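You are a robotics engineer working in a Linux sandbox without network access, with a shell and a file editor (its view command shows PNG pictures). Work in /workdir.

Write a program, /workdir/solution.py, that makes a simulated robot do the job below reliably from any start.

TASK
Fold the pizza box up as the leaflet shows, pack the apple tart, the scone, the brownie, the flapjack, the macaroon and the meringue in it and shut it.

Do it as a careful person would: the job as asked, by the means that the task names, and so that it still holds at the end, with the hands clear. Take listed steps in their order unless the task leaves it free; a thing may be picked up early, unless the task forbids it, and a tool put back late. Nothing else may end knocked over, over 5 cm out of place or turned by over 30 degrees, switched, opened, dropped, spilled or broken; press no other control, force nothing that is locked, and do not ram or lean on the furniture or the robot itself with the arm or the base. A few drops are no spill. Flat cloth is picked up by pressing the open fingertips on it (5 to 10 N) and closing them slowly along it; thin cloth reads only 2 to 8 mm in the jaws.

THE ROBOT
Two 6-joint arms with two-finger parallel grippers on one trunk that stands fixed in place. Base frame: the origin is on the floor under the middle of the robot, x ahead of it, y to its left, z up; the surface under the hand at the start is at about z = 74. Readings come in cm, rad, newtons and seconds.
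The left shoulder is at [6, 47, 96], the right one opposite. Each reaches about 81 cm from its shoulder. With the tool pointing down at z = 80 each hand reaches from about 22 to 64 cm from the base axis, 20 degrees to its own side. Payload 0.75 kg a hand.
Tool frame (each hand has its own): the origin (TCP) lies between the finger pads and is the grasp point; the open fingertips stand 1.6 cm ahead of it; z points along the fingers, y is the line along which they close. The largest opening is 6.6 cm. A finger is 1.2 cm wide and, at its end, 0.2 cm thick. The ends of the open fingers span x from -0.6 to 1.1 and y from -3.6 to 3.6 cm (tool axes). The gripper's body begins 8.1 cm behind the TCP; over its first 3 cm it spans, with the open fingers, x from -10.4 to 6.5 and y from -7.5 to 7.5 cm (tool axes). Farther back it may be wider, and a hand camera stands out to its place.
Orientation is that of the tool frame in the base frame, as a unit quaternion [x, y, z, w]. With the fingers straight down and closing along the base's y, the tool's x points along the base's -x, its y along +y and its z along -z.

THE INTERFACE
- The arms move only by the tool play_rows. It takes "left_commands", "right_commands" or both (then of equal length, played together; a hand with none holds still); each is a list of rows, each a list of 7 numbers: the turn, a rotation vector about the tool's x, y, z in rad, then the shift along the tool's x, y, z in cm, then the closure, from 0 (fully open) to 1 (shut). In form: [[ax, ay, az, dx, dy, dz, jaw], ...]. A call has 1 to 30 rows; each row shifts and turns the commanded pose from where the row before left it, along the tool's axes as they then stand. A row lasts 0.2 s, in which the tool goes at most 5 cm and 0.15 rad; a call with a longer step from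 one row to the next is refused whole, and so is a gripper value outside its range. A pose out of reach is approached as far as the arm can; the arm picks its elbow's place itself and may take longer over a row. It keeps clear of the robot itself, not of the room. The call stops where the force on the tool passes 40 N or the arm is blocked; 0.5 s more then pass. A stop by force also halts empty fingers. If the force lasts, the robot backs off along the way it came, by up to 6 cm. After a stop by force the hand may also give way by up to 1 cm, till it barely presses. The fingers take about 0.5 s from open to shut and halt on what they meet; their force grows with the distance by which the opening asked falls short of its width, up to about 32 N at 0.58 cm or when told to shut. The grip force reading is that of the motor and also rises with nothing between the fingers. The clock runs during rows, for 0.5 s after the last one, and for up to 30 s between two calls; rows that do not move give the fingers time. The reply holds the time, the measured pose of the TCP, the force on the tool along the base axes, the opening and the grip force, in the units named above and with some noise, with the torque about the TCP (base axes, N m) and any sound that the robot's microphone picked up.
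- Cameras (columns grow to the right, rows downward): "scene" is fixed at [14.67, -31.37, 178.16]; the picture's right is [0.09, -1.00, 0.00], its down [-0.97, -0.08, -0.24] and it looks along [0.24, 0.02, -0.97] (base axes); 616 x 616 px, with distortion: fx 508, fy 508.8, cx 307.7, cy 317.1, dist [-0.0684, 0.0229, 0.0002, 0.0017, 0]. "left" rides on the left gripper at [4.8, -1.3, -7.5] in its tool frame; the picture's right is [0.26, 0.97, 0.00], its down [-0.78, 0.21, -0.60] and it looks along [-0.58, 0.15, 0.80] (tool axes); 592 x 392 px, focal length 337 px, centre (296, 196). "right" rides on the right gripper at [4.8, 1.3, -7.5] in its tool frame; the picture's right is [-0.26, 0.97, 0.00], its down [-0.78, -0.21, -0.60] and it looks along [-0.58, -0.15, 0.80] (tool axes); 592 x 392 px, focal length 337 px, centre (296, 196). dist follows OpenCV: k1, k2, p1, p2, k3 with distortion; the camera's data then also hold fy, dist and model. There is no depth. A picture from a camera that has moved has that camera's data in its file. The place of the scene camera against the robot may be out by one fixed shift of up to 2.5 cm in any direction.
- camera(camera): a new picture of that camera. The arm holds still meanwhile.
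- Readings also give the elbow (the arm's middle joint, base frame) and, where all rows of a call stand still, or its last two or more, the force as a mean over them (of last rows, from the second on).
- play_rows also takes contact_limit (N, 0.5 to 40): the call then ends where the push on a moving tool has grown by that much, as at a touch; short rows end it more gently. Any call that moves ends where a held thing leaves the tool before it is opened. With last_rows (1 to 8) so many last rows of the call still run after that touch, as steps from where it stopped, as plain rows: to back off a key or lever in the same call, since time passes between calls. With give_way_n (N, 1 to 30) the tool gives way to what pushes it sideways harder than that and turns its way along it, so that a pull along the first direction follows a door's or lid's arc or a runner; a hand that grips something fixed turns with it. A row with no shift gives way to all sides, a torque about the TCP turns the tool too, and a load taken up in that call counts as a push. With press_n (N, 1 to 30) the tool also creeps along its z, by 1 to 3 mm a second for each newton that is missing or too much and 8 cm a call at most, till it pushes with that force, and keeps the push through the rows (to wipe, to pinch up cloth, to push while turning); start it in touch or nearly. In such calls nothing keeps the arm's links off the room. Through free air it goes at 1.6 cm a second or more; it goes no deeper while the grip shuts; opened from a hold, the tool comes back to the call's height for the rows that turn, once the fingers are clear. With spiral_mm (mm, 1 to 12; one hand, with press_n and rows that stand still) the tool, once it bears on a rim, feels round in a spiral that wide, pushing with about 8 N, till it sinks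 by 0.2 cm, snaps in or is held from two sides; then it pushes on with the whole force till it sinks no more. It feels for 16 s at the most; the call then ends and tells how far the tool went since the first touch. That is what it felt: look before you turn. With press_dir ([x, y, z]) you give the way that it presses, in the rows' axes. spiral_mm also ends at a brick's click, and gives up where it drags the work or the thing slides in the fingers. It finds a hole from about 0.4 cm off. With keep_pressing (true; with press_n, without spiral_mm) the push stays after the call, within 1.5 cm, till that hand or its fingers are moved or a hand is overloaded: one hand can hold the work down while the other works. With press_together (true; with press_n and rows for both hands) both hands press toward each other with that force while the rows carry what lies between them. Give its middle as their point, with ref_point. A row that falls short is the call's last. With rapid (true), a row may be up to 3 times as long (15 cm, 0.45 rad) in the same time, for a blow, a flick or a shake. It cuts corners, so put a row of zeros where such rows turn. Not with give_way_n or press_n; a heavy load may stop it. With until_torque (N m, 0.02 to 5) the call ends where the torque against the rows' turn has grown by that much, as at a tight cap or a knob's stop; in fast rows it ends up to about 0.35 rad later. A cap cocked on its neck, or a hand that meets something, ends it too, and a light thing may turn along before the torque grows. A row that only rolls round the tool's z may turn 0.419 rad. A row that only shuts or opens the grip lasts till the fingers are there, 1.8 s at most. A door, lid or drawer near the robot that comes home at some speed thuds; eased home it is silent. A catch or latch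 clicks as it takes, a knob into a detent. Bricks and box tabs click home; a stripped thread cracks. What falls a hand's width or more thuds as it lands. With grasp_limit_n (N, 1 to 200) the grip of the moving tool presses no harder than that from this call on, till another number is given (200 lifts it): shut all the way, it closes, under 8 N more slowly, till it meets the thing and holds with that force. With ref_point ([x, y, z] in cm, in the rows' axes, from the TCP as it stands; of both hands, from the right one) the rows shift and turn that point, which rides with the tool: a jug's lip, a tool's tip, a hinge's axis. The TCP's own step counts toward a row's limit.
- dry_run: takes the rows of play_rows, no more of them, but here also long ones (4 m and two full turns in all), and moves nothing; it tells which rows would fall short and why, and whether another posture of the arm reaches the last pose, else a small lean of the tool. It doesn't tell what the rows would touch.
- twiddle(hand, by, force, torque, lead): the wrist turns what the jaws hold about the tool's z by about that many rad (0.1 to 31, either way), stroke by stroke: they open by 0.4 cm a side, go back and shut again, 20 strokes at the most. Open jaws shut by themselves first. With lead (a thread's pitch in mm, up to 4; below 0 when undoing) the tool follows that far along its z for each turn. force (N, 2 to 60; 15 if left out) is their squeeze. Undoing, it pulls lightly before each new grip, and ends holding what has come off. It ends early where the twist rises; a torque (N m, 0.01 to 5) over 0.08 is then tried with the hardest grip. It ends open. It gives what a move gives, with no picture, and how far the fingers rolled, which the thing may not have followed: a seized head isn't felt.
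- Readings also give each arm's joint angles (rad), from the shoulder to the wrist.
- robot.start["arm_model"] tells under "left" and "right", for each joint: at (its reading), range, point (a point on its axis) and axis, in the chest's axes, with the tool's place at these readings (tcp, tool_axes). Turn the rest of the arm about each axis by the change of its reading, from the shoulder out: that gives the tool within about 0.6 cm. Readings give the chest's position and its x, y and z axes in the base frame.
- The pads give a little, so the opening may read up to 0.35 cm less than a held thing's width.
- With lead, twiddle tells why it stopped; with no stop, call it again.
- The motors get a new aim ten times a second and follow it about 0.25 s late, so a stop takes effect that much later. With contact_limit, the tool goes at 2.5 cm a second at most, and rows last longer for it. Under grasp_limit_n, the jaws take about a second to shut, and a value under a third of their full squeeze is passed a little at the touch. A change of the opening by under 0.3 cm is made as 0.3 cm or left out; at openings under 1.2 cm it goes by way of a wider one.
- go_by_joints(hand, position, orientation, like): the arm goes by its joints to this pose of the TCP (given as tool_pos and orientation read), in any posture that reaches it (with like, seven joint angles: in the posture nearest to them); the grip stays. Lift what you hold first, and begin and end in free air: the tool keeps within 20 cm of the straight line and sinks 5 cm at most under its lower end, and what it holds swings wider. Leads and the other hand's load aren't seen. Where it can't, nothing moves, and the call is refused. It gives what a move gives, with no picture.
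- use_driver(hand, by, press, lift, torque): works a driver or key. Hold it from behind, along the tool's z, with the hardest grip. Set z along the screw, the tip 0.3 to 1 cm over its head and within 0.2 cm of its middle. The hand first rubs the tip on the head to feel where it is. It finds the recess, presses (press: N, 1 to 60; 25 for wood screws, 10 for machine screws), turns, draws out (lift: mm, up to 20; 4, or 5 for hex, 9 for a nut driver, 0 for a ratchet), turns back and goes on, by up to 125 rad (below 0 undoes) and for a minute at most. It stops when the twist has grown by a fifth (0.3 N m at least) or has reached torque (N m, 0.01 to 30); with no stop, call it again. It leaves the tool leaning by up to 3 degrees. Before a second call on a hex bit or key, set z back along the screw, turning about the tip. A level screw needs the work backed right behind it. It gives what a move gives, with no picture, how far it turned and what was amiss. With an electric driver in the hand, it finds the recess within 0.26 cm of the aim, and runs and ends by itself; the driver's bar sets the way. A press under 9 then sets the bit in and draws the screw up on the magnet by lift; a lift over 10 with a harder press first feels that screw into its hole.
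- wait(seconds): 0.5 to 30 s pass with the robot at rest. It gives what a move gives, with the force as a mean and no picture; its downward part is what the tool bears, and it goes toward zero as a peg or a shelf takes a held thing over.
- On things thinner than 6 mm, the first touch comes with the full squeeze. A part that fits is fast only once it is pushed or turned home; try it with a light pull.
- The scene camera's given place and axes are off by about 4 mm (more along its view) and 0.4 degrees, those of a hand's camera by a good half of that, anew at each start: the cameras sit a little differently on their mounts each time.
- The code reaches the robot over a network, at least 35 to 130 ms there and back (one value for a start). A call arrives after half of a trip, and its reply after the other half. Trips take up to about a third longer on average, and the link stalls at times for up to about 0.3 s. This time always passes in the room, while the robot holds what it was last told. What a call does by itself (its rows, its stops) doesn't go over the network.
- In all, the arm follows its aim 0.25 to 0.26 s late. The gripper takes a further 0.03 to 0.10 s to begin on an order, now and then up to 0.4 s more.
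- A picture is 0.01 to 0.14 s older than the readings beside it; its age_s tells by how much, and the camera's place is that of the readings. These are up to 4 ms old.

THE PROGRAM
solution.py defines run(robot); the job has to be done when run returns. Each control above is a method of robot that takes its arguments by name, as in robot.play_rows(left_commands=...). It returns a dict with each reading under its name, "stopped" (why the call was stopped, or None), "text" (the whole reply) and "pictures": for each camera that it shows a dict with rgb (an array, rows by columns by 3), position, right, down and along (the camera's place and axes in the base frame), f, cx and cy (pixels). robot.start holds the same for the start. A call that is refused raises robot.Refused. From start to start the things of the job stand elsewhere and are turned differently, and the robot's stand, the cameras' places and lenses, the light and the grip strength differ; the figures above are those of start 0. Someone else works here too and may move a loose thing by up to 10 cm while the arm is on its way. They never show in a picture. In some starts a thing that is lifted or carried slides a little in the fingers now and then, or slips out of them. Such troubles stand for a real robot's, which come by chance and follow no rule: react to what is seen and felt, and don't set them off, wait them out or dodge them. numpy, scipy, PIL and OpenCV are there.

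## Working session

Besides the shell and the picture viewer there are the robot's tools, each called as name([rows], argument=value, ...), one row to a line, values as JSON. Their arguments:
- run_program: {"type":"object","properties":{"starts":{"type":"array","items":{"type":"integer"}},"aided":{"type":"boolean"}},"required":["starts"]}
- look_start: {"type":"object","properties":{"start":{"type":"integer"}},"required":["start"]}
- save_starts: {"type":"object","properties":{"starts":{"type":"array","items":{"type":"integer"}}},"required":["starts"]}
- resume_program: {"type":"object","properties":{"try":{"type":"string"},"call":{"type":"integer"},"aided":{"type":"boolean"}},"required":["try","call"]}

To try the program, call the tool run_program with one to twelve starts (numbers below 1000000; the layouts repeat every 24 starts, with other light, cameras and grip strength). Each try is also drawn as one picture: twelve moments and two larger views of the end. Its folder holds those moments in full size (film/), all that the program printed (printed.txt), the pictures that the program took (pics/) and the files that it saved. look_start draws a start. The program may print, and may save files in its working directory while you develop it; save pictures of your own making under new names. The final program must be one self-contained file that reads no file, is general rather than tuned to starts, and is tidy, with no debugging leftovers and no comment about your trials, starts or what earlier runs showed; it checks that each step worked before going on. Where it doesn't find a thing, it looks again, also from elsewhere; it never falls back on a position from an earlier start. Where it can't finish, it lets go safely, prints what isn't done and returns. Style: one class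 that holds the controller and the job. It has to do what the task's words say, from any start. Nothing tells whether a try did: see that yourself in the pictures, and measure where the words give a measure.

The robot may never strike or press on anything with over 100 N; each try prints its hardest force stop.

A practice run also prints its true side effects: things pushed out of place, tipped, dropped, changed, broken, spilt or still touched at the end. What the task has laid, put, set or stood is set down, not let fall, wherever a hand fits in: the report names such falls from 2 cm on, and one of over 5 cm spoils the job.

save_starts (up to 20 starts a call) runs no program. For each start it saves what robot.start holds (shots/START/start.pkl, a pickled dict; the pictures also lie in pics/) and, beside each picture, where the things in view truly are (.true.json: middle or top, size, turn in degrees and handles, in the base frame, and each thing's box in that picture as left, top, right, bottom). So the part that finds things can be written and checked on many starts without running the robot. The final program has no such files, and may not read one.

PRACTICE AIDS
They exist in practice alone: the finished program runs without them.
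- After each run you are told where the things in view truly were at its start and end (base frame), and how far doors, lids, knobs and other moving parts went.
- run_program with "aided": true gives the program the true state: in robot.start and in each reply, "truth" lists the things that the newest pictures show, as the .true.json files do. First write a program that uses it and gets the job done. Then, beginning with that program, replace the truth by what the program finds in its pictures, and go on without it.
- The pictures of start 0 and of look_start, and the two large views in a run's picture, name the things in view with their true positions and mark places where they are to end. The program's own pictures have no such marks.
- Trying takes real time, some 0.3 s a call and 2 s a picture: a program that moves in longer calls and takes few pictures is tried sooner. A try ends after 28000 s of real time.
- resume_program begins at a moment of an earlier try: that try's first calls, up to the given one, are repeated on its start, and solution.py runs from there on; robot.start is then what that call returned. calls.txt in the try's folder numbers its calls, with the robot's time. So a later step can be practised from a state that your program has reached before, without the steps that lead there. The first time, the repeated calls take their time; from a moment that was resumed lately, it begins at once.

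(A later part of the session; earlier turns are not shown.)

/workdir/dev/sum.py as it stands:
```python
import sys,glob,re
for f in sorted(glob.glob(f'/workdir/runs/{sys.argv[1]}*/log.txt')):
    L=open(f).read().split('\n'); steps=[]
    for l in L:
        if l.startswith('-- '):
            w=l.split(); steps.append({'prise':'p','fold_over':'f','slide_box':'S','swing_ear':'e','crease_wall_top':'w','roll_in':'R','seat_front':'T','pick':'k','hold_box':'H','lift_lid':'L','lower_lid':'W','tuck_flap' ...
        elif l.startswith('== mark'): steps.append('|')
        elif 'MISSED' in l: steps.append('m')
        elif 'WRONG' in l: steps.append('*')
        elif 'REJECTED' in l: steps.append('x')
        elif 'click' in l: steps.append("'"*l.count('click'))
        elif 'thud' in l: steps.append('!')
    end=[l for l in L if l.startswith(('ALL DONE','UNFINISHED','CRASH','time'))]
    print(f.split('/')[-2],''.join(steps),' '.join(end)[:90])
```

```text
truly, at the end (base frame, cm): pizza box middle [40.4, -9.0, 74.1], turned -171.0 degrees; apple tart middle [46.3, -12.5, 75.2], turned -160.0 degrees; pizza box inside top [40.4, -9.1, 74.3], turned -171.0 degrees; scone middle [35.6, -14.0, 75.5], turned -102.0 degrees; brownie middle [45.1, -4.8, 75.3], turned -82.0 degrees; flapjack middle [40.8, -13.2, 75.2], turned 9.0 degrees; macaroon middle [39.8, -3.8, 75.5], turned -153.0 degrees; meringue middle [34.5, -6.3, 75.5], turned -111.0 degrees; pizza box wall top middle [38.9, 0.8, 79.2], turned to 89.7 degrees (shut 90.0, open 0.0); pizza box front wall middle [38.8, 1.1, 76.7], turned to 89.4 degrees (shut 90.0, open 0.0); pizza box inner wall middle [38.9, 0.4, 76.7], turned to 89.5 degrees (shut 90.0, open 0.0); pizza box lid flap middle [39.0, 0.0, 76.4], turned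 to 85.4 degrees (shut 90.0, open 0.0)
truly, parts that move: pizza box right side turns from 90 (shut) to 0 (open) degrees: 0 at the start, 0 to 159.2 on the way, 90.3 at the end; pizza box back wall turns from 90 (shut) to 0 (open) degrees: -0 at the start, -1 to 90.5 on the way, 87.6 at the end; pizza box front wall turns from 90 (shut) to 0 (open) degrees: -0 at the start, -0.1 to 91.3 on the way, 89.4 at the end; pizza box right back ear turns from 90 (shut) to 0 (open) degrees: 0 at the start, -72.9 to 155.9 on the way, 89.5 at the end; pizza box left side turns from 90 (shut) to 0 (open) degrees: 0 at the start, 0 to 159.5 on the way, 89.9 at the end; pizza box right front ear turns from 90 (shut) to 0 (open) degrees: -0 at the start, -73 to 153 on the way, 89.6 at the end; pizza box wall top turns from 90 (shut) to 0 (open) degrees: -0 at the start, -0.3 to 89.9 on the way, 89.7 at the end; pizza box inner wall turns from 90 (shut) to 0 (open) degrees: 0 at the start, 0 to 110.4 on the way, 89.5 at the end
a place is out of the arm's reach

start 76: the program crashed; ended at 1885 s after 1131 calls; force stops 0; side effects: none; picture: runs/094_start76/film.png
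truly, at the start (base frame, cm): pizza box middle [44.1, -36.4, 74.1], turned -171.0 degrees; apple tart middle [49.2, -2.2, 74.9], turned -101.0 degrees; pizza box inside top [44.2, -36.6, 74.3], turned -171.0 degrees; scone middle [34.9, -7.3, 75.2], turned -42.0 degrees; brownie middle [47.3, 7.9, 75.0], turned -105.0 degrees; flapjack middle [48.0, -9.4, 74.9], turned -4.0 degrees; macaroon middle [56.3, 8.9, 75.2], turned -53.0 degrees; meringue middle [56.4, -3.6, 75.2], turned -103.0 degrees; pizza box front wall middle [42.2, -23.9, 74.1], turned to -0.0 degrees (shut 90.0, open 0.0); pizza box right front ear middle [30.2, -25.7, 74.1], turned to -0.0 degrees (shut 90.0, open 0.0); pizza box wall top middle [41.8, -21.1, 74.1], turned to -0.0 degrees (shut 90.0, open 0.0); pizza box inner wall middle [41.3, -18.3, 74.1], turned to 0.0 degrees (shut 90.0, open 0.0); pizza box right side middle [32.1, -38.3, 74.1], turned to 0.0 degrees (shut 90.0, open 0.0); pizza box left front ear middle [54.2, -22.0, 74.1], turned to -0.0 degrees (shut 90.0, open 0.0); pizza box left side middle [56.2, -34.6, 74.1], turned to 0.0 degrees (shut 90.0, open 0.0); pizza box back wall middle [46.1, -49.0, 74.1], turned to -0.0 degrees (shut 90.0, open 0.0)
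truly, at the end (base frame, cm): pizza box middle [40.1, -9.3, 74.1], turned -171.0 degrees; apple tart middle [46.1, -13.1, 75.2], turned -139.0 degrees; pizza box inside top [40.1, -9.5, 74.3], turned -171.0 degrees; scone middle [35.3, -14.5, 75.5], turned -93.0 degrees; brownie middle [39.6, -6.0, 75.3], turned -172.0 degrees; flapjack middle [40.7, -13.7, 75.2], turned 8.0 degrees; macaroon middle [45.2, -5.2, 75.5], turned -134.0 degrees; meringue middle [34.0, -6.7, 75.5], turned -142.0 degrees; pizza box right side middle [30.6, -10.8, 76.7], turned to 90.9 degrees (shut 90.0, open 0.0); pizza box wall top middle [38.5, 0.4, 79.2], turned to 90.2 degrees (shut 90.0, open 0.0); pizza box inner wall middle [38.6, 0.0, 76.7], turned to 89.0 degrees (shut 90.0, open 0.0); pizza box front wall middle [38.5, 0.7, 76.7], turned to 89.4 degrees (shut 90.0, open 0.0); pizza box right back ear middle [34.8, -20.2, 76.6], turned to 88.0 degrees (shut 90.0, open 0.0); pizza box left side middle [49.5, -7.9, 76.7], turned to 91.5 degrees (shut 90.0, open 0.0); pizza box back wall middle [42.0, -21.9, 74.1], turned to -0.0 degrees (shut 90.0, open 0.0); pizza box left back ear middle [48.3, -18.3, 76.6], turned to 83.9 degrees (shut 90.0, open 0.0)
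truly, parts that move: pizza box front wall turns from 90 (shut) to 0 (open) degrees: -0 at the start, -0.9 to 90.9 on the way, 89.4 at the end; pizza box right front ear turns from 90 (shut) to 0 (open) degrees: -0 at the start, -48.5 to 153.3 on the way, 89.6 at the end; pizza box wall top turns from 90 (shut) to 0 (open) degrees: -0 at the start, -0 to 90.3 on the way, 90.2 at the end; pizza box inner wall turns from 90 (shut) to 0 (open) degrees: 0 at the start, 0 to 110.2 on the way, 89 at the end; pizza box right side turns from 90 (shut) to 0 (open) degrees: 0 at the start, 0 to 154.2 on the way, 90.9 at the end; pizza box left front ear turns from 90 (shut) to 0 (open) degrees: -0 at the start, -78.9 to 152.7 on the way, 85.4 at the end; pizza box left side turns from 90 (shut) to 0 (open) degrees: 0 at the start, 0 to 161.1 on the way, 91.5 at the end; pizza box back wall turns from 90 (shut) to 0 (open) degrees: -0 at the start, -1.3 to 1.6 on the way, -0 at the end
a place is out of the arm's reach
Traceback (most recent call last):
  File "solution.py", line 1748, in run
    steps(make(robot),'take_bearings','fold_box','pack','shut_box')
    ~~~~~^^^^^^^^^^^^^^^^^^^^^^^^^^^^^^^^^^^^^^^^^^^^^^^^^^^^^^^^^^
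  File "solution.py", line 1744, in steps
    for h in HANDS: d.put_down(h); d.park(h)
                                   ~~~~~~^^^
  File "solution.py", line 494, in park
    self.travel(*PARKED[hand], hand, floor=max(16, self.headroom()))
    ~~~~~~~~~~~^^^^^^^^^^^^^^^^^^^^^^^^^^^^^^^^^^^^^^^^^^^^^^^^^^^^^
  File "solution.py", line 482, in travel
    first, last = self.solve(start, now_axes, hand, self.joints(hand)), self.solve(end, axes, hand)
                  ~~~~~~~~~~^^^^^^^^^^^^^^^^^^^^^^^^^^^^^^^^^^^^^^^^^^
  File "solution.py", line 386, in solve
    raise Unfinished("a place is out of the arm's reach")
<run_path>.Unfinished: a place is out of the arm's reach

start 77: the program ran to its end; ended at 2064 s after 1273 calls; force stops 0; side effects: none; picture: runs/094_start77/film.png
truly, at the start (base frame, cm): pizza box middle [46.6, -36.5, 74.1], turned -177.0 degrees; apple tart middle [35.1, 6.3, 74.9], turned -94.0 degrees; pizza box inside top [46.6, -36.7, 74.3], turned -177.0 degrees; scone middle [33.6, -4.1, 75.2], turned -60.0 degrees; brownie middle [44.7, 5.3, 75.0], turned -99.0 degrees; flapjack middle [44.0, -8.6, 74.9], turned -11.0 degrees; macaroon middle [58.8, -7.7, 75.2], turned -88.0 degrees; meringue middle [50.1, -2.5, 75.2], turned -104.0 degrees; pizza box left side middle [58.7, -36.0, 74.1], turned to 0.0 degrees (shut 90.0, open 0.0); pizza box front wall middle [46.0, -23.9, 74.1], turned to -0.0 degrees (shut 90.0, open 0.0); pizza box right side middle [34.4, -37.1, 74.1], turned to 0.0 degrees (shut 90.0, open 0.0); pizza box back wall middle [47.2, -49.2, 74.1], turned to -0.0 degrees (shut 90.0, open 0.0); pizza box wall top middle [45.9, -21.0, 74.1], turned to -0.0 degrees (shut 90.0, open 0.0); pizza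 box left front ear middle [58.1, -23.3, 74.1], turned to -0.0 degrees (shut 90.0, open 0.0); pizza box right front ear middle [33.9, -24.4, 74.1], turned to -0.0 degrees (shut 90.0, open 0.0); pizza box left back ear middle [59.3, -48.6, 74.1], turned to 0.0 degrees (shut 90.0, open 0.0)
truly, at the end (base frame, cm): pizza box middle [40.9, -7.7, 74.1], turned -171.0 degrees; apple tart middle [47.5, -11.2, 75.2], turned -144.0 degrees; pizza box inside top [40.9, -7.9, 74.3], turned -171.0 degrees; scone middle [35.8, -13.0, 75.5], turned -110.0 degrees; brownie middle [40.1, -4.0, 75.3], turned -171.0 degrees; flapjack middle [41.3, -12.0, 75.2], turned 8.0 degrees; macaroon middle [45.4, -3.6, 75.5], turned -127.0 degrees; meringue middle [34.7, -5.2, 75.5], turned -139.0 degrees; pizza box wall top middle [39.4, 2.0, 79.1], turned to 93.5 degrees (shut 90.0, open 0.0); pizza box front wall middle [39.4, 2.3, 76.7], turned to 89.5 degrees (shut 90.0, open 0.0); pizza box inner wall middle [39.5, 1.6, 76.7], turned to 85.7 degrees (shut 90.0, open 0.0); pizza box lid flap middle [39.6, 1.2, 76.4], turned to 85.4 degrees (shut 90.0, open 0.0)
truly, parts that move: pizza box left side turns from 90 (shut) to 0 (open) degrees: 0 at the start, 0 to 159.6 on the way, 91.1 at the end; pizza box front wall turns from 90 (shut) to 0 (open) degrees: -0 at the start, -0.2 to 94.2 on the way, 89.5 at the end; pizza box right side turns from 90 (shut) to 0 (open) degrees: 0 at the start, 0 to 158.3 on the way, 89.6 at the end; pizza box back wall turns from 90 (shut) to 0 (open) degrees: -0 at the start, -1.3 to 90.5 on the way, 87.6 at the end; pizza box wall top turns from 90 (shut) to 0 (open) degrees: -0 at the start, -0.4 to 94.1 on the way, 93.5 at the end; pizza box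 left front ear turns from 90 (shut) to 0 (open) degrees: -0 at the start, -74.3 to 153.7 on the way, 89.6 at the end; pizza box right front ear turns from 90 (shut) to 0 (open) degrees: -0 at the start, -69.9 to 155.3 on the way, 89.6 at the end; pizza box left back ear turns from 90 (shut) to 0 (open) degrees: 0 at the start, -74.2 to 155.6 on the way, 89.5 at the end
the lid does not stay shut

start 78: the program ran to its end; ended at 1866 s after 1169 calls; force stops 1, the hardest at 40 N; side effects: none; picture: runs/094_start78/film.png
truly, at the start (base frame, cm): pizza box middle [42.9, -36.9, 74.1], turned 150.0 degrees; apple tart middle [38.0, 4.8, 74.9], turned -60.0 degrees; pizza box inside top [42.8, -37.0, 74.3], turned 150.0 degrees; scone middle [44.1, -9.5, 75.2], turned -41.0 degrees; brownie middle [45.4, 2.9, 75.0], turned -89.0 degrees; flapjack middle [36.5, -14.1, 74.9], turned 32.0 degrees; macaroon middle [54.4, 4.3, 75.2], turned -87.0 degrees; meringue middle [55.0, -1.9, 75.2], turned -87.0 degrees; pizza box right side middle [32.4, -30.7, 74.1], turned to 0.0 degrees (shut 90.0, open 0.0); pizza box right front ear middle [38.9, -19.8, 74.1], turned to -0.0 degrees (shut 90.0, open 0.0); pizza box front wall middle [49.3, -26.0, 74.1], turned to -0.0 degrees (shut 90.0, open 0.0); pizza box wall top middle [50.8, -23.5, 74.1], turned to -0.0 degrees (shut 90.0, open 0.0); pizza box inner wall middle [52.2, -21.1, 74.1], turned to 0.0 degrees (shut 90.0, open 0.0); pizza box right back ear middle [26.1, -41.7, 74.1], turned to 0.0 degrees (shut 90.0, open 0.0); pizza box back wall middle [36.5, -47.8, 74.1], turned to -0.0 degrees (shut 90.0, open 0.0); pizza box left side middle [53.4, -43.0, 74.1], turned to 0.0 degrees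 (shut 90.0, open 0.0)
truly, at the end (base frame, cm): pizza box middle [40.4, -9.6, 74.1], turned -171.0 degrees; apple tart middle [46.7, -13.1, 75.2], turned -112.0 degrees; pizza box inside top [40.4, -9.8, 74.3], turned -171.0 degrees; scone middle [41.0, -14.1, 75.5], turned -77.0 degrees; brownie middle [34.2, -7.1, 75.3], turned -81.0 degrees; flapjack middle [35.4, -14.9, 75.2], turned 9.0 degrees; macaroon middle [45.3, -5.3, 75.5], turned -153.0 degrees; meringue middle [39.7, -6.2, 75.5], turned -126.0 degrees; pizza box wall top middle [38.8, 0.1, 79.2], turned to 89.9 degrees (shut 90.0, open 0.0); pizza box front wall middle [38.7, 0.5, 76.7], turned to 89.4 degrees (shut 90.0, open 0.0); pizza box inner wall middle [38.9, -0.2, 76.7], turned to 89.3 degrees (shut 90.0, open 0.0)
truly, parts that move: pizza box right side turns from 90 (shut) to 0 (open) degrees: 0 at the start, 0 to 160.3 on the way, 90.5 at the end; pizza box right front ear turns from 90 (shut) to 0 (open) degrees: -0 at the start, -76.4 to 153.7 on the way, 89.6 at the end; pizza box front wall turns from 90 (shut) to 0 (open) degrees: -0 at the start, -0.1 to 94.7 on the way, 89.4 at the end; pizza box wall top turns from 90 (shut) to 0 (open) degrees: -0 at the start, -0 to 90.1 on the way, 89.9 at the end; pizza box inner wall turns from 90 (shut) to 0 (open) degrees: 0 at the start, -0.1 to 112.6 on the way, 89.3 at the end; pizza box right back ear turns from 90 (shut) to 0 (open) degrees: 0 at the start, -76.3 to 152.3 on the way, 89.5 at the end; pizza box back wall turns from 90 (shut) to 0 (open) degrees: -0 at the start, -1.6 to 90.5 on the way, 87.6 at the end; pizza box left side turns from 90 (shut) to 0 (open) degrees: 0 at the start, 0 to 160.5 on the way, 90.4 at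 the end

start 79: the program ran to its end; ended at 12 s after 10 calls; force stops 0; side effects: none; picture: runs/094_start79/film.png
truly, at the start (base frame, cm): pizza box middle [36.7, -32.5, 74.1], turned 166.0 degrees; apple tart middle [34.5, 7.5, 74.9], turned -68.0 degrees; pizza box inside top [36.7, -32.7, 74.3], turned 166.0 degrees; scone middle [35.8, -6.1, 75.2], turned -57.0 degrees; brownie middle [43.7, 4.6, 75.0], turned -94.0 degrees; flapjack middle [44.4, -5.8, 74.9], turned -12.0 degrees; macaroon middle [58.6, 3.4, 75.2], turned -65.0 degrees; meringue middle [50.7, 2.9, 75.2], turned -76.0 degrees; pizza box left side middle [48.5, -35.4, 74.1], turned to 0.0 degrees (shut 90.0, open 0.0); pizza box left front ear middle [51.5, -23.0, 74.1], turned to -0.0 degrees (shut 90.0, open 0.0); pizza box front wall middle [39.7, -20.2, 74.1], turned to -0.0 degrees (shut 90.0, open 0.0); pizza box wall top middle [40.4, -17.5, 74.1], turned to -0.0 degrees (shut 90.0, open 0.0); pizza box left back ear middle [45.5, -47.7, 74.1], turned to 0.0 degrees (shut 90.0, open 0.0); pizza box inner wall middle [41.0, -14.7, 74.1], turned to 0.0 degrees (shut 90.0, open 0.0); pizza box back wall middle [33.7, -44.8, 74.1], turned to -0.0 degrees (shut 90.0, open 0.0); leaflet middle [73.4, -35.3, 87.3], turned -77.0 degrees
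truly, at the end (base frame, cm): pizza box middle [36.7, -32.5, 74.1], turned 166.0 degrees; apple tart middle [34.5, 7.5, 74.9], turned -68.0 degrees; scone middle [35.8, -6.1, 75.2], turned -57.0 degrees; brownie middle [43.7, 4.6, 75.0], turned -94.0 degrees; flapjack middle [44.4, -5.8, 74.9], turned -12.0 degrees; macaroon middle [58.6, 3.4, 75.2], turned -65.0 degrees; meringue middle [50.7, 2.9, 75.2], turned -76.0 degrees; pizza box lid flap middle [28.1, -68.0, 74.1], turned to 0.0 degrees (shut 90.0, open 0.0); pizza box lid middle [30.8, -56.7, 74.1], turned to 0.0 degrees (shut 90.0, open 0.0); pizza box right lid wing middle [19.9, -54.3, 74.1], turned to 0.0 degrees (shut 90.0, open 0.0); pizza box left lid wing middle [41.6, -59.6, 74.1], turned to 0.0 degrees (shut 90.0, open 0.0); pizza box back wall middle [33.7, -44.8, 74.1], turned to -0.0 degrees (shut 90.0, open 0.0); pizza box right back ear middle [21.9, -41.9, 74.1], turned to 0.0 degrees (shut 90.0, open 0.0)
truly, parts that move: pizza box left side turns from 90 (shut) to 0 (open) degrees: 0 at the start, 0 to 0 on the way, 0 at the end; pizza box left front ear turns from 90 (shut) to 0 (open) degrees: -0 at the start, -0 to -0 on the way, -0 at the end; pizza box front wall turns from 90 (shut) to 0 (open) degrees: -0 at the start, -0 to -0 on the way, -0 at the end; pizza box wall top turns from 90 (shut) to 0 (open) degrees: -0 at the start, -0 to -0 on the way, -0 at the end; pizza box left back ear turns from 90 (shut) to 0 (open) degrees: 0 at the start, 0 to 0 on the way, 0 at the end; pizza box inner wall turns from 90 (shut) to 0 (open) degrees: 0 at the start, 0 to 0 on the way, 0 at the end; pizza box back wall turns from 90 (shut) to 0 (open) degrees: -0 at the start, -0 to -0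 on the way, -0 at the end; pizza box lid flap turns from 90 (shut) to 0 (open) degrees: 0 at the start, 0 to 0 on the way, 0 at the end
the box was not found

start 80: the program ran to its end; ended at 2275 s after 1371 calls; force stops 1, the hardest at 40 N; side effects: none; picture: runs/094_start80/film.png
truly, at the start (base frame, cm): pizza box middle [38.6, -36.4, 74.1], turned 154.0 degrees; apple tart middle [30.4, -1.1, 74.9], turned -69.0 degrees; pizza box inside top [38.6, -36.6, 74.3], turned 154.0 degrees; scone middle [32.3, -11.2, 75.2], turned -53.0 degrees; brownie middle [45.4, 1.5, 75.0], turned -94.0 degrees; flapjack middle [43.5, -6.8, 74.9], turned -7.0 degrees; macaroon middle [57.4, -1.6, 75.2], turned -86.0 degrees; meringue middle [54.1, -10.4, 75.2], turned -99.0 degrees; pizza box right side middle [27.7, -31.1, 74.1], turned to 0.0 degrees (shut 90.0, open 0.0); pizza box front wall middle [44.2, -25.0, 74.1], turned to -0.0 degrees (shut 90.0, open 0.0); pizza box right front ear middle [33.3, -19.7, 74.1], turned to -0.0 degrees (shut 90.0, open 0.0); pizza box back wall middle [33.1, -47.8, 74.1], turned to -0.0 degrees (shut 90.0, open 0.0); pizza box right back ear middle [22.2, -42.5, 74.1], turned to 0.0 degrees (shut 90.0, open 0.0); pizza box wall top middle [45.4, -22.5, 74.1], turned to -0.0 degrees (shut 90.0, open 0.0); pizza box left side middle [49.6, -41.8, 74.1], turned to 0.0 degrees (shut 90.0, open 0.0); pizza box inner wall middle [46.6, -20.0, 74.1], turned to 0.0 degrees (shut 90.0, open 0.0)
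truly, at the end (base frame, cm): pizza box middle [38.3, -4.3, 74.1], turned -172.0 degrees; apple tart middle [38.9, -8.8, 75.2], turned -117.0 degrees; pizza box inside top [38.3, -4.5, 74.3], turned -172.0 degrees; scone middle [33.1, -9.8, 75.5], turned -90.0 degrees; brownie middle [37.5, -1.0, 75.3], turned -171.0 degrees; flapjack middle [44.0, -7.9, 75.2], turned 10.0 degrees; macaroon middle [42.7, -0.3, 75.5], turned -128.0 degrees; meringue middle [31.9, -2.1, 75.5], turned -120.0 degrees; pizza box wall top middle [36.9, 5.4, 79.2], turned to 88.6 degrees (shut 90.0, open 0.0); pizza box front wall middle [36.8, 5.7, 76.7], turned to 89.4 degrees (shut 90.0, open 0.0); pizza box inner wall middle [36.9, 5.0, 76.7], turned to 90.6 degrees (shut 90.0, open 0.0); pizza box lid flap middle [37.0, 4.6, 76.4], turned to 85.4 degrees (shut 90.0, open 0.0)
truly, parts that move: pizza box right side turns from 90 (shut) to 0 (open) degrees: 0 at the start, 0 to 160.6 on the way, 90.3 at the end; pizza box front wall turns from 90 (shut) to 0 (open) degrees: -0 at the start, -0.1 to 90.7 on the way, 89.4 at the end; pizza box right front ear turns from 90 (shut) to 0 (open) degrees: -0 at the start, -77.4 to 152.9 on the way, 89.6 at the end; pizza box back wall turns from 90 (shut) to 0 (open) degrees: -0 at the start, -1.1 to 90.5 on the way, 87.6 at the end; pizza box right back ear turns from 90 (shut) to 0 (open) degrees: 0 at the start, -77.4 to 153.6 on the way, 89.5 at the end; pizza box wall top turns from 90 (shut) to 0 (open) degrees: -0 at the start, -0 to 89.4 on the way, 88.6 at the end; pizza box left side turns from 90 (shut) to 0 (open) degrees: 0 at the start, 0 to 162 on the way, 91.4 at the end; pizza box inner wall turns from 90 (shut) to 0 (open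) degrees: 0 at the start, 0 to 120.6 on the way, 90.6 at the end
the lid does not stay shut

start 81: the program ran to its end; ended at 2655 s after 1665 calls; force stops 2, the hardest at 40 N; side effects: none; picture: runs/094_start81/film.png
truly, at the start (base frame, cm): pizza box middle [51.5, -33.4, 74.1], turned 176.0 degrees; apple tart middle [40.4, 6.2, 74.9], turned -104.0 degrees; pizza box inside top [51.5, -33.5, 74.3], turned 176.0 degrees; scone middle [38.5, -1.5, 75.2], turned -29.0 degrees; brownie middle [49.2, 6.7, 75.0], turned -88.0 degrees; flapjack middle [49.5, 0.7, 74.9], turned -17.0 degrees; macaroon middle [58.0, 3.3, 75.2], turned -73.0 degrees; meringue middle [53.5, -8.6, 75.2], turned -98.0 degrees; pizza box right side middle [39.4, -32.6, 74.1], turned to 0.0 degrees (shut 90.0, open 0.0); pizza box right front ear middle [40.2, -19.8, 74.1], turned to -0.0 degrees (shut 90.0, open 0.0); pizza box front wall middle [52.4, -20.7, 74.1], turned to -0.0 degrees (shut 90.0, open 0.0); pizza box right back ear middle [38.6, -45.2, 74.1], turned to 0.0 degrees (shut 90.0, open 0.0); pizza box wall top middle [52.6, -17.9, 74.1], turned to -0.0 degrees (shut 90.0, open 0.0); pizza box back wall middle [50.7, -46.0, 74.1], turned to -0.0 degrees (shut 90.0, open 0.0); pizza box inner wall middle [52.7, -15.1, 74.1], turned to 0.0 degrees (shut 90.0, open 0.0); pizza box left side middle [63.7, -34.2, 74.1], turned to 0.0 degrees (shut 90.0, open 0.0)
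truly, at the end (base frame, cm): pizza box middle [39.1, -4.4, 74.1], turned -171.0 degrees; apple tart middle [45.7, -8.4, 75.2], turned -155.0 degrees; pizza box inside top [39.1, -4.6, 74.3], turned -171.0 degrees; scone middle [34.3, -9.9, 75.5], turned -80.0 degrees; brownie middle [38.1, -1.4, 75.3], turned -81.0 degrees; flapjack middle [32.8, -2.5, 75.2], turned -170.0 degrees; macaroon middle [44.6, -0.6, 75.5], turned -134.0 degrees; meringue middle [39.9, -9.1, 75.5], turned -135.0 degrees; pizza box wall top middle [37.4, 5.3, 79.2], turned to 88.8 degrees (shut 90.0, open 0.0); pizza box front wall middle [37.4, 5.7, 76.7], turned to 89.4 degrees (shut 90.0, open 0.0); pizza box inner wall middle [37.5, 5.0, 76.7], turned to 90.4 degrees (shut 90.0, open 0.0); pizza box lid flap middle [37.6, 4.5, 76.4], turned to 85.4 degrees (shut 90.0, open 0.0)
truly, parts that move: pizza box right side turns from 90 (shut) to 0 (open) degrees: 0 at the start, 0 to 160 on the way, 89.7 at the end; pizza box right front ear turns from 90 (shut) to 0 (open) degrees: -0 at the start, -75.4 to 155 on the way, 89.6 at the end; pizza box front wall turns from 90 (shut) to 0 (open) degrees: -0 at the start, -0.1 to 90.7 on the way, 89.4 at the end; pizza box right back ear turns from 90 (shut) to 0 (open) degrees: 0 at the start, -75.4 to 156.4 on the way, 89.4 at the end; pizza box wall top turns from 90 (shut) to 0 (open) degrees: -0 at the start, -0.4 to 90.3 on the way, 88.8 at the end; pizza box back wall turns from 90 (shut) to 0 (open) degrees: -0 at the start, -1.2 to 90.5 on the way, 87.6 at the end; pizza box inner wall turns from 90 (shut) to 0 (open) degrees: 0 at the start, 0 to 115.4 on the way, 90.4 at the end; pizza box left side turns from 90 (shut) to 0 (open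) degrees: 0 at the start, 0 to 160.2 on the way, 89.6 at the end
the lid does not stay shut

start 82: the program ran to its end; ended at 2472 s after 1472 calls; force stops 4, the hardest at 42 N; side effects: none; picture: runs/094_start82/film.png
truly, at the start (base frame, cm): pizza box middle [42.9, -32.9, 74.1], turned -171.0 degrees; apple tart middle [40.4, 8.7, 74.9], turned -96.0 degrees; pizza box inside top [42.9, -33.1, 74.3], turned -171.0 degrees; scone middle [40.4, -1.0, 75.2], turned -65.0 degrees; brownie middle [50.5, 8.3, 75.0], turned -85.0 degrees; flapjack middle [48.3, -5.8, 74.9], turned -29.0 degrees; macaroon middle [61.3, 4.9, 75.2], turned -75.0 degrees; meringue middle [58.9, -11.4, 75.2], turned -103.0 degrees; pizza box front wall middle [40.9, -20.4, 74.1], turned to -0.0 degrees (shut 90.0, open 0.0); pizza box wall top middle [40.4, -17.6, 74.1], turned to -0.0 degrees (shut 90.0, open 0.0); pizza box inner wall middle [40.0, -14.8, 74.1], turned to 0.0 degrees (shut 90.0, open 0.0); pizza box right side middle [30.9, -34.8, 74.1], turned to 0.0 degrees (shut 90.0, open 0.0); pizza box left front ear middle [52.9, -18.4, 74.1], turned to -0.0 degrees (shut 90.0, open 0.0); pizza box left side middle [54.9, -31.0, 74.1], turned to 0.0 degrees (shut 90.0, open 0.0); pizza box back wall middle [44.9, -45.4, 74.1], turned to -0.0 degrees (shut 90.0, open 0.0); pizza box right back ear middle [32.9, -47.3, 74.1], turned to 0.0 degrees (shut 90.0, open 0.0)
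truly, at the end (base frame, cm): pizza box middle [39.3, -5.5, 74.1], turned -169.0 degrees; apple tart middle [33.2, -3.3, 75.2], turned -159.0 degrees; pizza box inside top [39.3, -5.6, 74.3], turned -169.0 degrees; scone middle [34.4, -11.1, 75.5], turned -98.0 degrees; brownie middle [38.4, -2.1, 75.3], turned -168.0 degrees; flapjack middle [40.0, -10.0, 75.2], turned 11.0 degrees; macaroon middle [43.9, -1.4, 75.5], turned -122.0 degrees; meringue middle [45.4, -9.2, 75.5], turned -123.0 degrees; pizza box wall top middle [37.5, 4.2, 79.2], turned to 87.5 degrees (shut 90.0, open 0.0); pizza box front wall middle [37.4, 4.6, 76.7], turned to 89.4 degrees (shut 90.0, open 0.0); pizza box inner wall middle [37.5, 3.9, 76.7], turned to 91.7 degrees (shut 90.0, open 0.0); pizza box lid flap middle [37.6, 3.4, 76.4], turned to 85.4 degrees (shut 90.0, open 0.0)
truly, parts that move: pizza box front wall turns from 90 (shut) to 0 (open) degrees: -0 at the start, -0.8 to 97.2 on the way, 89.4 at the end; pizza box wall top turns from 90 (shut) to 0 (open) degrees: -0 at the start, -0 to 89.1 on the way, 87.5 at the end; pizza box inner wall turns from 90 (shut) to 0 (open) degrees: 0 at the start, -0.3 to 123.6 on the way, 91.7 at the end; pizza box right side turns from 90 (shut) to 0 (open) degrees: 0 at the start, 0 to 160.7 on the way, 90.5 at the end; pizza box left front ear turns from 90 (shut) to 0 (open) degrees: -0 at the start, -71.5 to 152.9 on the way, 87.2 at the end; pizza box left side turns from 90 (shut) to 0 (open) degrees: 0 at the start, 0 to 160.9 on the way, 91 at the end; pizza box back wall turns from 90 (shut) to 0 (open) degrees: -0 at the start, -0.9 to 90.5 on the way, 87.6 at the end; pizza box right back ear turns from 90 (shut) to 0 (open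) degrees: 0 at the start, -77.8 to 153.9 on the way, 89.5 at the end
the lid does not stay shut

start 83: the program ran to its end; ended at 2085 s after 1277 calls; force stops 1, the hardest at 44 N; side effects: none; picture: runs/094_start83/film.png
truly, at the start (base frame, cm): pizza box middle [44.4, -28.8, 74.1], turned 179.0 degrees; apple tart middle [33.6, 5.2, 74.9], turned -62.0 degrees; pizza box inside top [44.4, -28.9, 74.3], turned 179.0 degrees; scone middle [35.4, -2.8, 75.2], turned -49.0 degrees; brownie middle [44.5, 4.7, 75.0], turned -73.0 degrees; flapjack middle [44.2, -2.6, 74.9], turned -2.0 degrees; macaroon middle [57.2, 2.7, 75.2], turned -73.0 degrees; meringue middle [51.3, -3.8, 75.2], turned -90.0 degrees; pizza box right front ear middle [32.5, -15.7, 74.1], turned to -0.0 degrees (shut 90.0, open 0.0); pizza box right side middle [32.2, -28.5, 74.1], turned to 0.0 degrees (shut 90.0, open 0.0); pizza box front wall middle [44.7, -16.1, 74.1], turned to -0.0 degrees (shut 90.0, open 0.0); pizza box wall top middle [44.7, -13.2, 74.1], turned to -0.0 degrees (shut 90.0, open 0.0); pizza box inner wall middle [44.8, -10.5, 74.1], turned to 0.0 degrees (shut 90.0, open 0.0); pizza box right back ear middle [31.9, -41.1, 74.1], turned to 0.0 degrees (shut 90.0, open 0.0); pizza box left front ear middle [56.8, -16.3, 74.1], turned to -0.0 degrees (shut 90.0, open 0.0); pizza box left side middle [56.5, -29.0, 74.1], turned to 0.0 degrees (shut 90.0, open 0.0)
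truly, at the end (base frame, cm): pizza box middle [40.0, -9.2, 74.1], turned -171.0 degrees; apple tart middle [46.2, -12.7, 75.2], turned -113.0 degrees; pizza box inside top [40.1, -9.4, 74.3], turned -171.0 degrees; scone middle [34.7, -14.6, 75.5], turned -99.0 degrees; brownie middle [39.5, -5.7, 75.3], turned -81.0 degrees; flapjack middle [40.8, -13.6, 75.2], turned 9.0 degrees; macaroon middle [45.1, -4.8, 75.5], turned -135.0 degrees; meringue middle [33.6, -6.7, 75.5], turned -124.0 degrees; pizza box wall top middle [38.5, 0.5, 79.2], turned to 90.1 degrees (shut 90.0, open 0.0); pizza box front wall middle [38.5, 0.9, 76.7], turned to 89.4 degrees (shut 90.0, open 0.0); pizza box inner wall middle [38.6, 0.2, 76.7], turned to 89.1 degrees (shut 90.0, open 0.0); pizza box lid flap middle [38.7, -0.3, 76.4], turned to 85.4 degrees (shut 90.0, open 0.0)
truly, parts that move: pizza box right front ear turns from 90 (shut) to 0 (open) degrees: -0 at the start, -64.3 to 154.9 on the way, 89.6 at the end; pizza box right side turns from 90 (shut) to 0 (open) degrees: 0 at the start, 0 to 158.5 on the way, 90.1 at the end; pizza box front wall turns from 90 (shut) to 0 (open) degrees: -0 at the start, -0.5 to 91.6 on the way, 89.4 at the end; pizza box wall top turns from 90 (shut) to 0 (open) degrees: -0 at the start, -0 to 90.3 on the way, 90.1 at the end; pizza box inner wall turns from 90 (shut) to 0 (open) degrees: 0 at the start, -0.1 to 111.3 on the way, 89.1 at the end; pizza box right back ear turns from 90 (shut) to 0 (open) degrees: 0 at the start, -64.7 to 155.2 on the way, 89.5 at the end; pizza box left front ear turns from 90 (shut) to 0 (open) degrees: -0 at the start, -37.7 to 152.1 on the way, 85.2 at the end; pizza box left side turns from 90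 (shut) to 0 (open) degrees: 0 at the start, 0 to 151.1 on the way, 90.6 at the end
```

```bash
cd /workdir; python3 dev/sum.py 094
```

```text
094_start72 |pppfffSppff|ee|pppwfpp|fR''T|See|ppffppfpppf|kkkkkk|SHLWUP*WUP*WUP*WUP*WUP*WUP*WUP* UNFINISHED the lid does not stay shut time 2144.9
094_start73 |pppfffSppfff|ee|pppwfp*p|fRfRSfRfRfRSfRfRSfRfRSfRfR UNFINISHED the front wall is not locked time 1589.4
094_start74 |ppfffSppffff|ee|ppwfpp|fR''T|See|pppffppffppf|kkkkkkkkk|SHLWUP*WUPxx*WUPxx*WUP*WUP*WUPx*WUPxx* UNFINISHED the lid does not stay shut time 2371.3
094_start75 |ppffmmSppfpff|ee|ppwfpp|fR''T|exeSe|ppffppffppf|kkkkkkkkk|SHLWUP*WUP*W UNFINISHED a place is out of the arm's reach time 2020.9
094_start76 |ppfffSppff|ee|pppwfpp|fR''T|SexeS*e|ppffppffppf|kkkkkkkkkkk|S UNFINISHED a place is out of the arm's reach
094_start77 |ppffSppff|ee|pppwfpfpp|fmx*RT''|See|ppfppfppf*|kkkkkkkk|SHLWUPm*WUPxm*WUPm*Pm*WUPm*Pm*P* UNFINISHED the lid does not stay shut time 2064.3
094_start78 |ppfffSpppff|ee|ppwfpp|fR''T|eeSe|ppfppffppf|kkkkkkkkkk|SHLWUP| ALL DONE time 1865.5
094_start79 xxx UNFINISHED the box was not found time 12.4
094_start80 |ppfffSppfff|ee|pppwffpmpm|fR''T|SeeSe|ppffppfppf|kkkkkkkk|SHLWUP*WUP*WUP*WUP*WUP*WUP*WUP* UNFINISHED the lid does not stay shut time 2274.9
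094_start81 |ppfffSppfff|eeeS|pppwffp*p|fRSfRfRSfR''T|eee|ppffppfppf|kkkkkkkkkkkkkkkk|SHLWUP*WUP*WUP*WUP*WUP*WUP*WUP* UNFINISHED the lid does not stay shut time 2655.2
094_start82 |ppfpfffSppfff|ee|pppwfppp|f*RSfR''T|ee|ppfffppffppf|kkkkkkkkk|SHLWUP*WUP*WUP*WUP*WUP*WUP*WUP* UNFINISHED the lid does not stay shut time 2471.9
094_start83 |pmpmffmfmSpppff|ee|pppwfp*p|fR''T|SeeSe|ppffppffppf*|kkkkkkkkkkk|SHLWUP*WUP| ALL DONE time 2085.2
```

```bash
cd /workdir; for s in 72 77 78; do echo == $s; awk '/-- tuck_flap/{p++} p==1' runs/094_start$s/log.txt | head -22 | sed -E 's/ (Rs|Ls|Fw|Wt|Iw|Rfe|Lfe|Rbe|Lbe|Lw|Rw)=-?[0-9]+//g' | cut -c1-170 | tail -14; done; echo; tail -12 runs/094_start76/log.txt | cut -c1-200; cat runs/094_start79/log.txt; grep -hE "WRONG|MISSED|REJECTED" runs/094*/log.txt | grep -v "Lid=[0-9]*/" | grep -v "Lid=1[0-9][0-9]"| cut -c1-120
```

```text
== 72
1129 tuck 170: op 3.94/1 F[5 -4 -1] M[0.1 0. -0. ] [-9.4 -5.2 7.7][-9.4 -8.7 5.8] box 40.9,-9.2,188.8 Bw=87 Lid=84 Fl=102
1130 tuck 173: op 3.94/0 F[4 -2 -2] M[0.1 0. -0.1] [-9.5 -5.3 7. ][-9.4 -8.6 4.9] box 40.9,-9.2,188.8 Bw=87 Lid=87 Fl=104
1131 over: op 0.00/17 F[-3 -2 2] M[-0. 0.1 0. ] [-9. -1.1 9.4][-9. -1.1 9.4] box 41.0,-9.4,189.0 Bw=87 Lid=87 Fl=100
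1132 holding: op 0.00/17 F[0 -1 5] M[-0. 0.1 0.1] [-9.1 -1.2 6.3][-9.1 -1.2 6.3] box 41.0,-9.4,189.0 Bw=87 Lid=89 Fl=100
1133 withdrawn: op 3.90/0 F[3 -4 -2] M[-0. -0.1 0. ] [-9.2 -9. 12. ][-9.2 -12.3 10. ] box 41.0,-9.4,189.0 Bw=87 Lid=90 Fl=89
-- press_lid t=1742
1136 pressed: op 0.00/17 F[0 -1 14] M[0.1 0.1 0.1] [-8.9 -1.1 5. ][-8.9 -1.1 5. ] box 41.0,-9.4,189.0 Bw=88 Lid=94 Fl=86
1137 off: op 0.00/17 F[0 1 -3] M[0. -0.1 -0.1] [-9.1 7.3 23.5][-9.1 7.3 23.5] box 41.0,-9.4,189.0 Bw=88 Lid=94
1139 SCENE119 a1 q 0.62 n 191 err [-0.25  0.09] 0.2 Lid=152 
1142 LOOK120 q 0.41 err [-0.24  0.4 ] 0.5 Lid=44/94 WRONG 
-- lower_lid t=1762
1144 behind: op 0.00/17 F[5 3 0] M[-0. 0. 0.1] [-9.5 3.6 20.5][-9.5 3.6 20.5] box 41.0,-9.4,189.1 Bw=88 Lid=94
1145 push 152: op 0.00/16 F[-4 -4 -2] M[0.1 -0. -0. ] [-9.4 -4.9 13.3][-9.4 -4.9 13.3] box 41.0,-9.4,189.0 Bw=87 Lid=94
1146 slid: op 0.00/17 F[4 3 -1] M[-0. 0.1 0.1] [-9.5 0.7 9.6][-9.5 0.7 9.6] box 41.0,-9.4,189.0 Bw=88 Lid=94
== 77
1117 tuck 170: op 3.94/2 F[4 -3 -1] M[0.1 0. -0.1] [-9.5 -5.3 7.2][-9.4 -8.8 5.4] box 40.5,-9.1,189.3 Bw=87 Fl=101 Lid=86
1118 tuck 173: op 3.91/0 F[2 -1 2] M[0.2 0. -0.1] [-9.5 -5.4 6.9][-9.5 -8.8 4.9] box 40.6,-9.1,189.6 Bw=87 Fl=103 Lid=88
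1119 over: op 0.00/24 F[-3 -2 1] M[0. 0.1 0. ] [-9.2 -1.2 9.8][-9.2 -1.2 9.8] box 40.6,-9.3,189.2 Bw=87 Fl=100 Lid=87
1120 holding: op 0.00/24 F[-1 -2 6] M[-0. 0.1 0.1] [-9.1 -1.2 6.4][-9.1 -1.2 6.4] box 40.7,-9.3,189.3 Bw=87 Fl=100 Lid=88
1121 withdrawn: op 3.88/0 F[3 -3 -2] M[-0.1 -0.1 0.1] [-9.2 -9. 11.7][-9.1 -12.4 9.7] box 40.6,-9.2,189.7 Bw=87 Fl=90 Lid=88
-- press_lid t=1760
1124 pressed: op 0.00/24 F[1 -1 11] M[0.1 0.1 0.2] [-8.9 -1.1 4.9][-8.9 -1.1 4.9] box 40.6,-9.2,189.9 Bw=88 Fl=86 Lid=94
1125 off: op 0.00/24 F[1 0 -2] M[0.1 -0.1 -0.1] [-9.2 7.5 23.9][-9.2 7.5 23.9] box 40.6,-9.3,190.1 Bw=88 Lid=94
1127 SCENE121 a1 q 0.45 n 165 err [-0.53  0.25] -0.4 Lid=152 
1130 LOOK122 q 0.21 err [-0.57  0.53] 0.4 Lid=81/94 MISSED
1133 LOOK123 q 0.34 err [-0.22  0.52] 0.4 Lid=48/94 WRONG 
-- lower_lid t=1782
1135 behind: op 0.00/24 F[5 3 0] M[-0.1 0. 0. ] [-9.7 2.7 20.2][-9.7 2.7 20.2] box 40.6,-9.2,190.0 Bw=88 Lid=94
1136 push 152: op 0.00/25 F[-2 -4 0] M[0.1 -0.1 -0. ] [-9.6 -4.9 13.3][-9.6 -4.9 13.3] box 40.6,-9.2,190.1 Bw=87 Fl=85 Lid=94
== 78
1148 tuck 167: op 3.98/1 F[4 -3 -1] M[0.1 0. -0.1] [-9.7 -4.9 8.3][-9.6 -8.5 6.6] box 40.6,-9.4,188.2 Bw=86 Fl=104 Lid=82
1149 tuck 170: op 3.98/2 F[4 -1 1] M[0.1 0. -0.1] [-9.7 -5.1 7.5][-9.7 -8.6 5.6] box 40.7,-9.4,188.2 Bw=87 Fl=104 Lid=85
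1150 tuck 173: op 3.95/1 F[4 -1 0] M[0.2 0.1 -0.1] [-9.7 -5.3 6.9][-9.7 -8.6 4.8] box 40.7,-9.4,188.2 Bw=87 Fl=104 Lid=87
1151 over: op 0.00/17 F[-2 -3 1] M[-0. 0.1 0. ] [-8.8 -1.3 9.6][-8.8 -1.3 9.6] box 40.7,-9.8,188.2 Bw=87 Fl=99 Lid=87
1152 holding: op 0.00/17 F[-2 -2 6] M[0. 0.1 0.1] [-8.9 -1.5 6.4][-8.9 -1.5 6.4] box 40.7,-9.8,188.1 Bw=87 Fl=100 Lid=88
1153 withdrawn: op 3.89/0 F[3 -4 -1] M[-0.1 -0.1 0.1] [-9.2 -9. 11.8][-9.2 -12.3 9.8] box 40.7,-9.7,188.5 Bw=88 Fl=89 Lid=90
-- press_lid t=1838
1156 pressed: op 0.00/17 F[-1 -1 14] M[0.1 0. -0. ] [-8.9 -1.4 5.1][-8.9 -1.4 5.1] box 40.7,-9.7,188.5 Bw=88 Fl=86 Lid=94
1157 off: op 0.00/18 F[1 1 -2] M[0. -0. -0.] [-9.1 7.1 23.8][-9.1 7.1 23.8] box 40.7,-9.8,188.4 Bw=88 Lid=94
1159 SCENE122 a1 q 0.43 n 139 err [-0.08 -0.21] 0.8 Lid=182 
1162 LOOK123 q 0.43 err [-0.2  -0.01] 0.7 Lid=93/94 
== mark shut_box at call 1163, t=1857.6
ALL DONE
time 1865.5

1103 gripped: op 0.18/33 F[-1 -1 5] M[0. -0. 0.] [-0.1 0.8 2.8][0. 0.8 2.8] box 41.6,-41.1,172.1 Fw=89 Wt=90 Rs=91 Ls=92 Rw=94 Rbe=88 Lbe=84
1105 carried: op 0.18/33 F[3 4 -2] M[-0.1 0.1 -0.1] [-0. 0.9 2.9][0.2 0.9 2.9] box 40.4,-9.4,188.5 Fw=89 Wt=90 Rs=91 Ls=92 Rw=94 Rbe=88 Lbe=84
1109 SCENE127 a1 q 0.79 n 312 err [-0.21  0.03] -0.0 Fw=90 Lid=0 
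1110 SCENE128 a0 q 0.79 n 308 err [-0.21  0.03] -0.0 Fw=90 Lid=0 
1113 LOOK129 q 0.82 err [-0.01 -0.01] 0.4  
1117 calibrate 2 quality 0.93 n 282: op 6.59/0 F[-2 3 -1] M[0. 0. -0.] [4. -16.2 26.9][-0.2 -21.2 25.9] box 40.4,-9.4,188.5 Fw=89 Wt=90 Iw=89 Rs=91 Ls=92 Rbe=88 Lbe=84
1120 calibrate 7 quality 0.68 n 135: op 6.59/0 F[-2 5 0] M[-0. 0. -0.] [-1.8 -10.2 12.6][-8. -8.6 14.3] box 40.4,-9.4,188.5 Fw=89 Wt=90 Iw=89 Rs=91 Ls=92 Rbe=88 Lbe=84
1123 calibrate 9 quality 0.83 n 178: op 6.59/0 F[6 -8 0] M[0.1 0. -0. ] [-9.2 -10.3 14.3][-15.5 -12.3 14.3] box 40.4,-9.4,188.5 Fw=89 Wt=90 Iw=89 Rs=91 Ls=92 Rbe=88 Lbe=84
1126 calibrate 10 quality 0.71 n 125: op 6.59/0 F[4 -8 0] M[0. 0.1 0.1] [-10.5 -7.7 19.8][-8.9 -1.3 20.7] box 40.4,-9.4,188.5 Fw=89 Wt=90 Iw=89 Rs=91 Ls=92 Rbe=88 Lbe=84
1129 calibrate 11 quality 0.77 n 184: op 6.59/0 F[-1 3 1] M[-0.1 -0. -0. ] [5.7 -5.3 13.2][0.1 -8.5 14.2] box 40.4,-9.4,188.5 Fw=89 Wt=90 Iw=89 Rs=91 Ls=92 Rbe=88 Lbe=84
errors left [-0.5 -0.7  0.4  0.8  0.   0.3  0.6  0.5  0.1  1.9 -0.5 -0.8 -0.4 -2.3  0.7 -0.6  0.1]
UNFINISHED a place is out of the arm's reach
3 SCENE1 a2 q 0.32 n 42 err [-1.63 -0.23] 6.8 Fw=0 Lid=0 REJECTED
4 SCENE2 a3 q 0.34 n 44 err [-1.56 -0.28] 6.7 Fw=0 Lid=0 REJECTED
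5 SCENE3 a4 q 0.33 n 43 err [-1.51 -0.15] 6.9 Fw=0 Lid=0 REJECTED
UNFINISHED the box was not found
time 12.4
508 LOOK52 q 0.80 err [-0.06 -0.01] -0.3 Fw=26/20 Iw=32/27 WRONG 
134 LOOK12 q 0.45 err [-0.01 -0.11] -0.6 Ls=93/93 MISSED
138 LOOK14 q 0.43 err [ 0.06 -0.08] -0.5 Ls=93/93 MISSED
587 SCENE63 a0 q 0.08 n 24 err [11.65 -5.68] -27.2 Fw=90 Lid=0 REJECTED
585 SCENE61 a0 q 0.03 n 19 err [10.55  1.33] -40.3 Fw=90 Lid=0 REJECTED
616 LOOK67 q 0.79 err [0.05 0.07] 0.5 Rbe=79/88 Rs=92/92 WRONG 
539 LOOK54 q 0.02 err [11.63 -1.32] -12.1 Fw=44/44 Iw=56/43 MISSED
540 SCENE55 a0 q 0.21 n 42 err [ 3.14 -2.35] -16.1 Fw=50 Lid=0 REJECTED
546 LOOK57 q 0.48 err [ 0.11 -0.03] 0.8 Fw=41/42 Iw=41/43 WRONG 
895 LOOK95 q 0.89 err [0.51 0.06] 0.7 Fl=69/69 WRONG 
3 SCENE1 a2 q 0.32 n 42 err [-1.63 -0.23] 6.8 Fw=0 Lid=0 REJECTED
4 SCENE2 a3 q 0.34 n 44 err [-1.56 -0.28] 6.7 Fw=0 Lid=0 REJECTED
5 SCENE3 a4 q 0.33 n 43 err [-1.51 -0.15] 6.9 Fw=0 Lid=0 REJECTED
502 LOOK52 q 0.33 err [0.38 5.16] -0.4 Fw=0/21 Iw=-15/58 MISSED
535 LOOK56 q 0.19 err [0.48 4.66] -1.1 Fw=39/39 Iw=48/58 MISSED
536 LOOK56 q 0.81 err [-0.01  0.21] -0.1 Fw=24/20 Iw=50/55 WRONG 
584 LOOK60 q 0.81 err [0.15 0.03] -0.2 Fw=54/54 Iw=55/49 WRONG 
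68 LOOK6 q 0.48 err [-0.   -0.02] 0.2 Rs=21/23 MISSED
98 LOOK10 q 0.45 err [ 0.02 -0.13] 0.5 Rs=39/39 MISSED
135 LOOK16 q 0.43 err [ 0.09 -0.08] 0.5 Rs=88/88 MISSED
157 LOOK20 q 0.39 err [ 0.1  -0.06] 0.3 Rs=92/92 MISSED
504 LOOK58 q 0.84 err [0.01 0.01] -0.2 Fw=22/17 Iw=37/42 WRONG 
951 LOOK108 q 0.87 err [ 0.44 -0.28] 0.7 Fl=69/68 WRONG 
```

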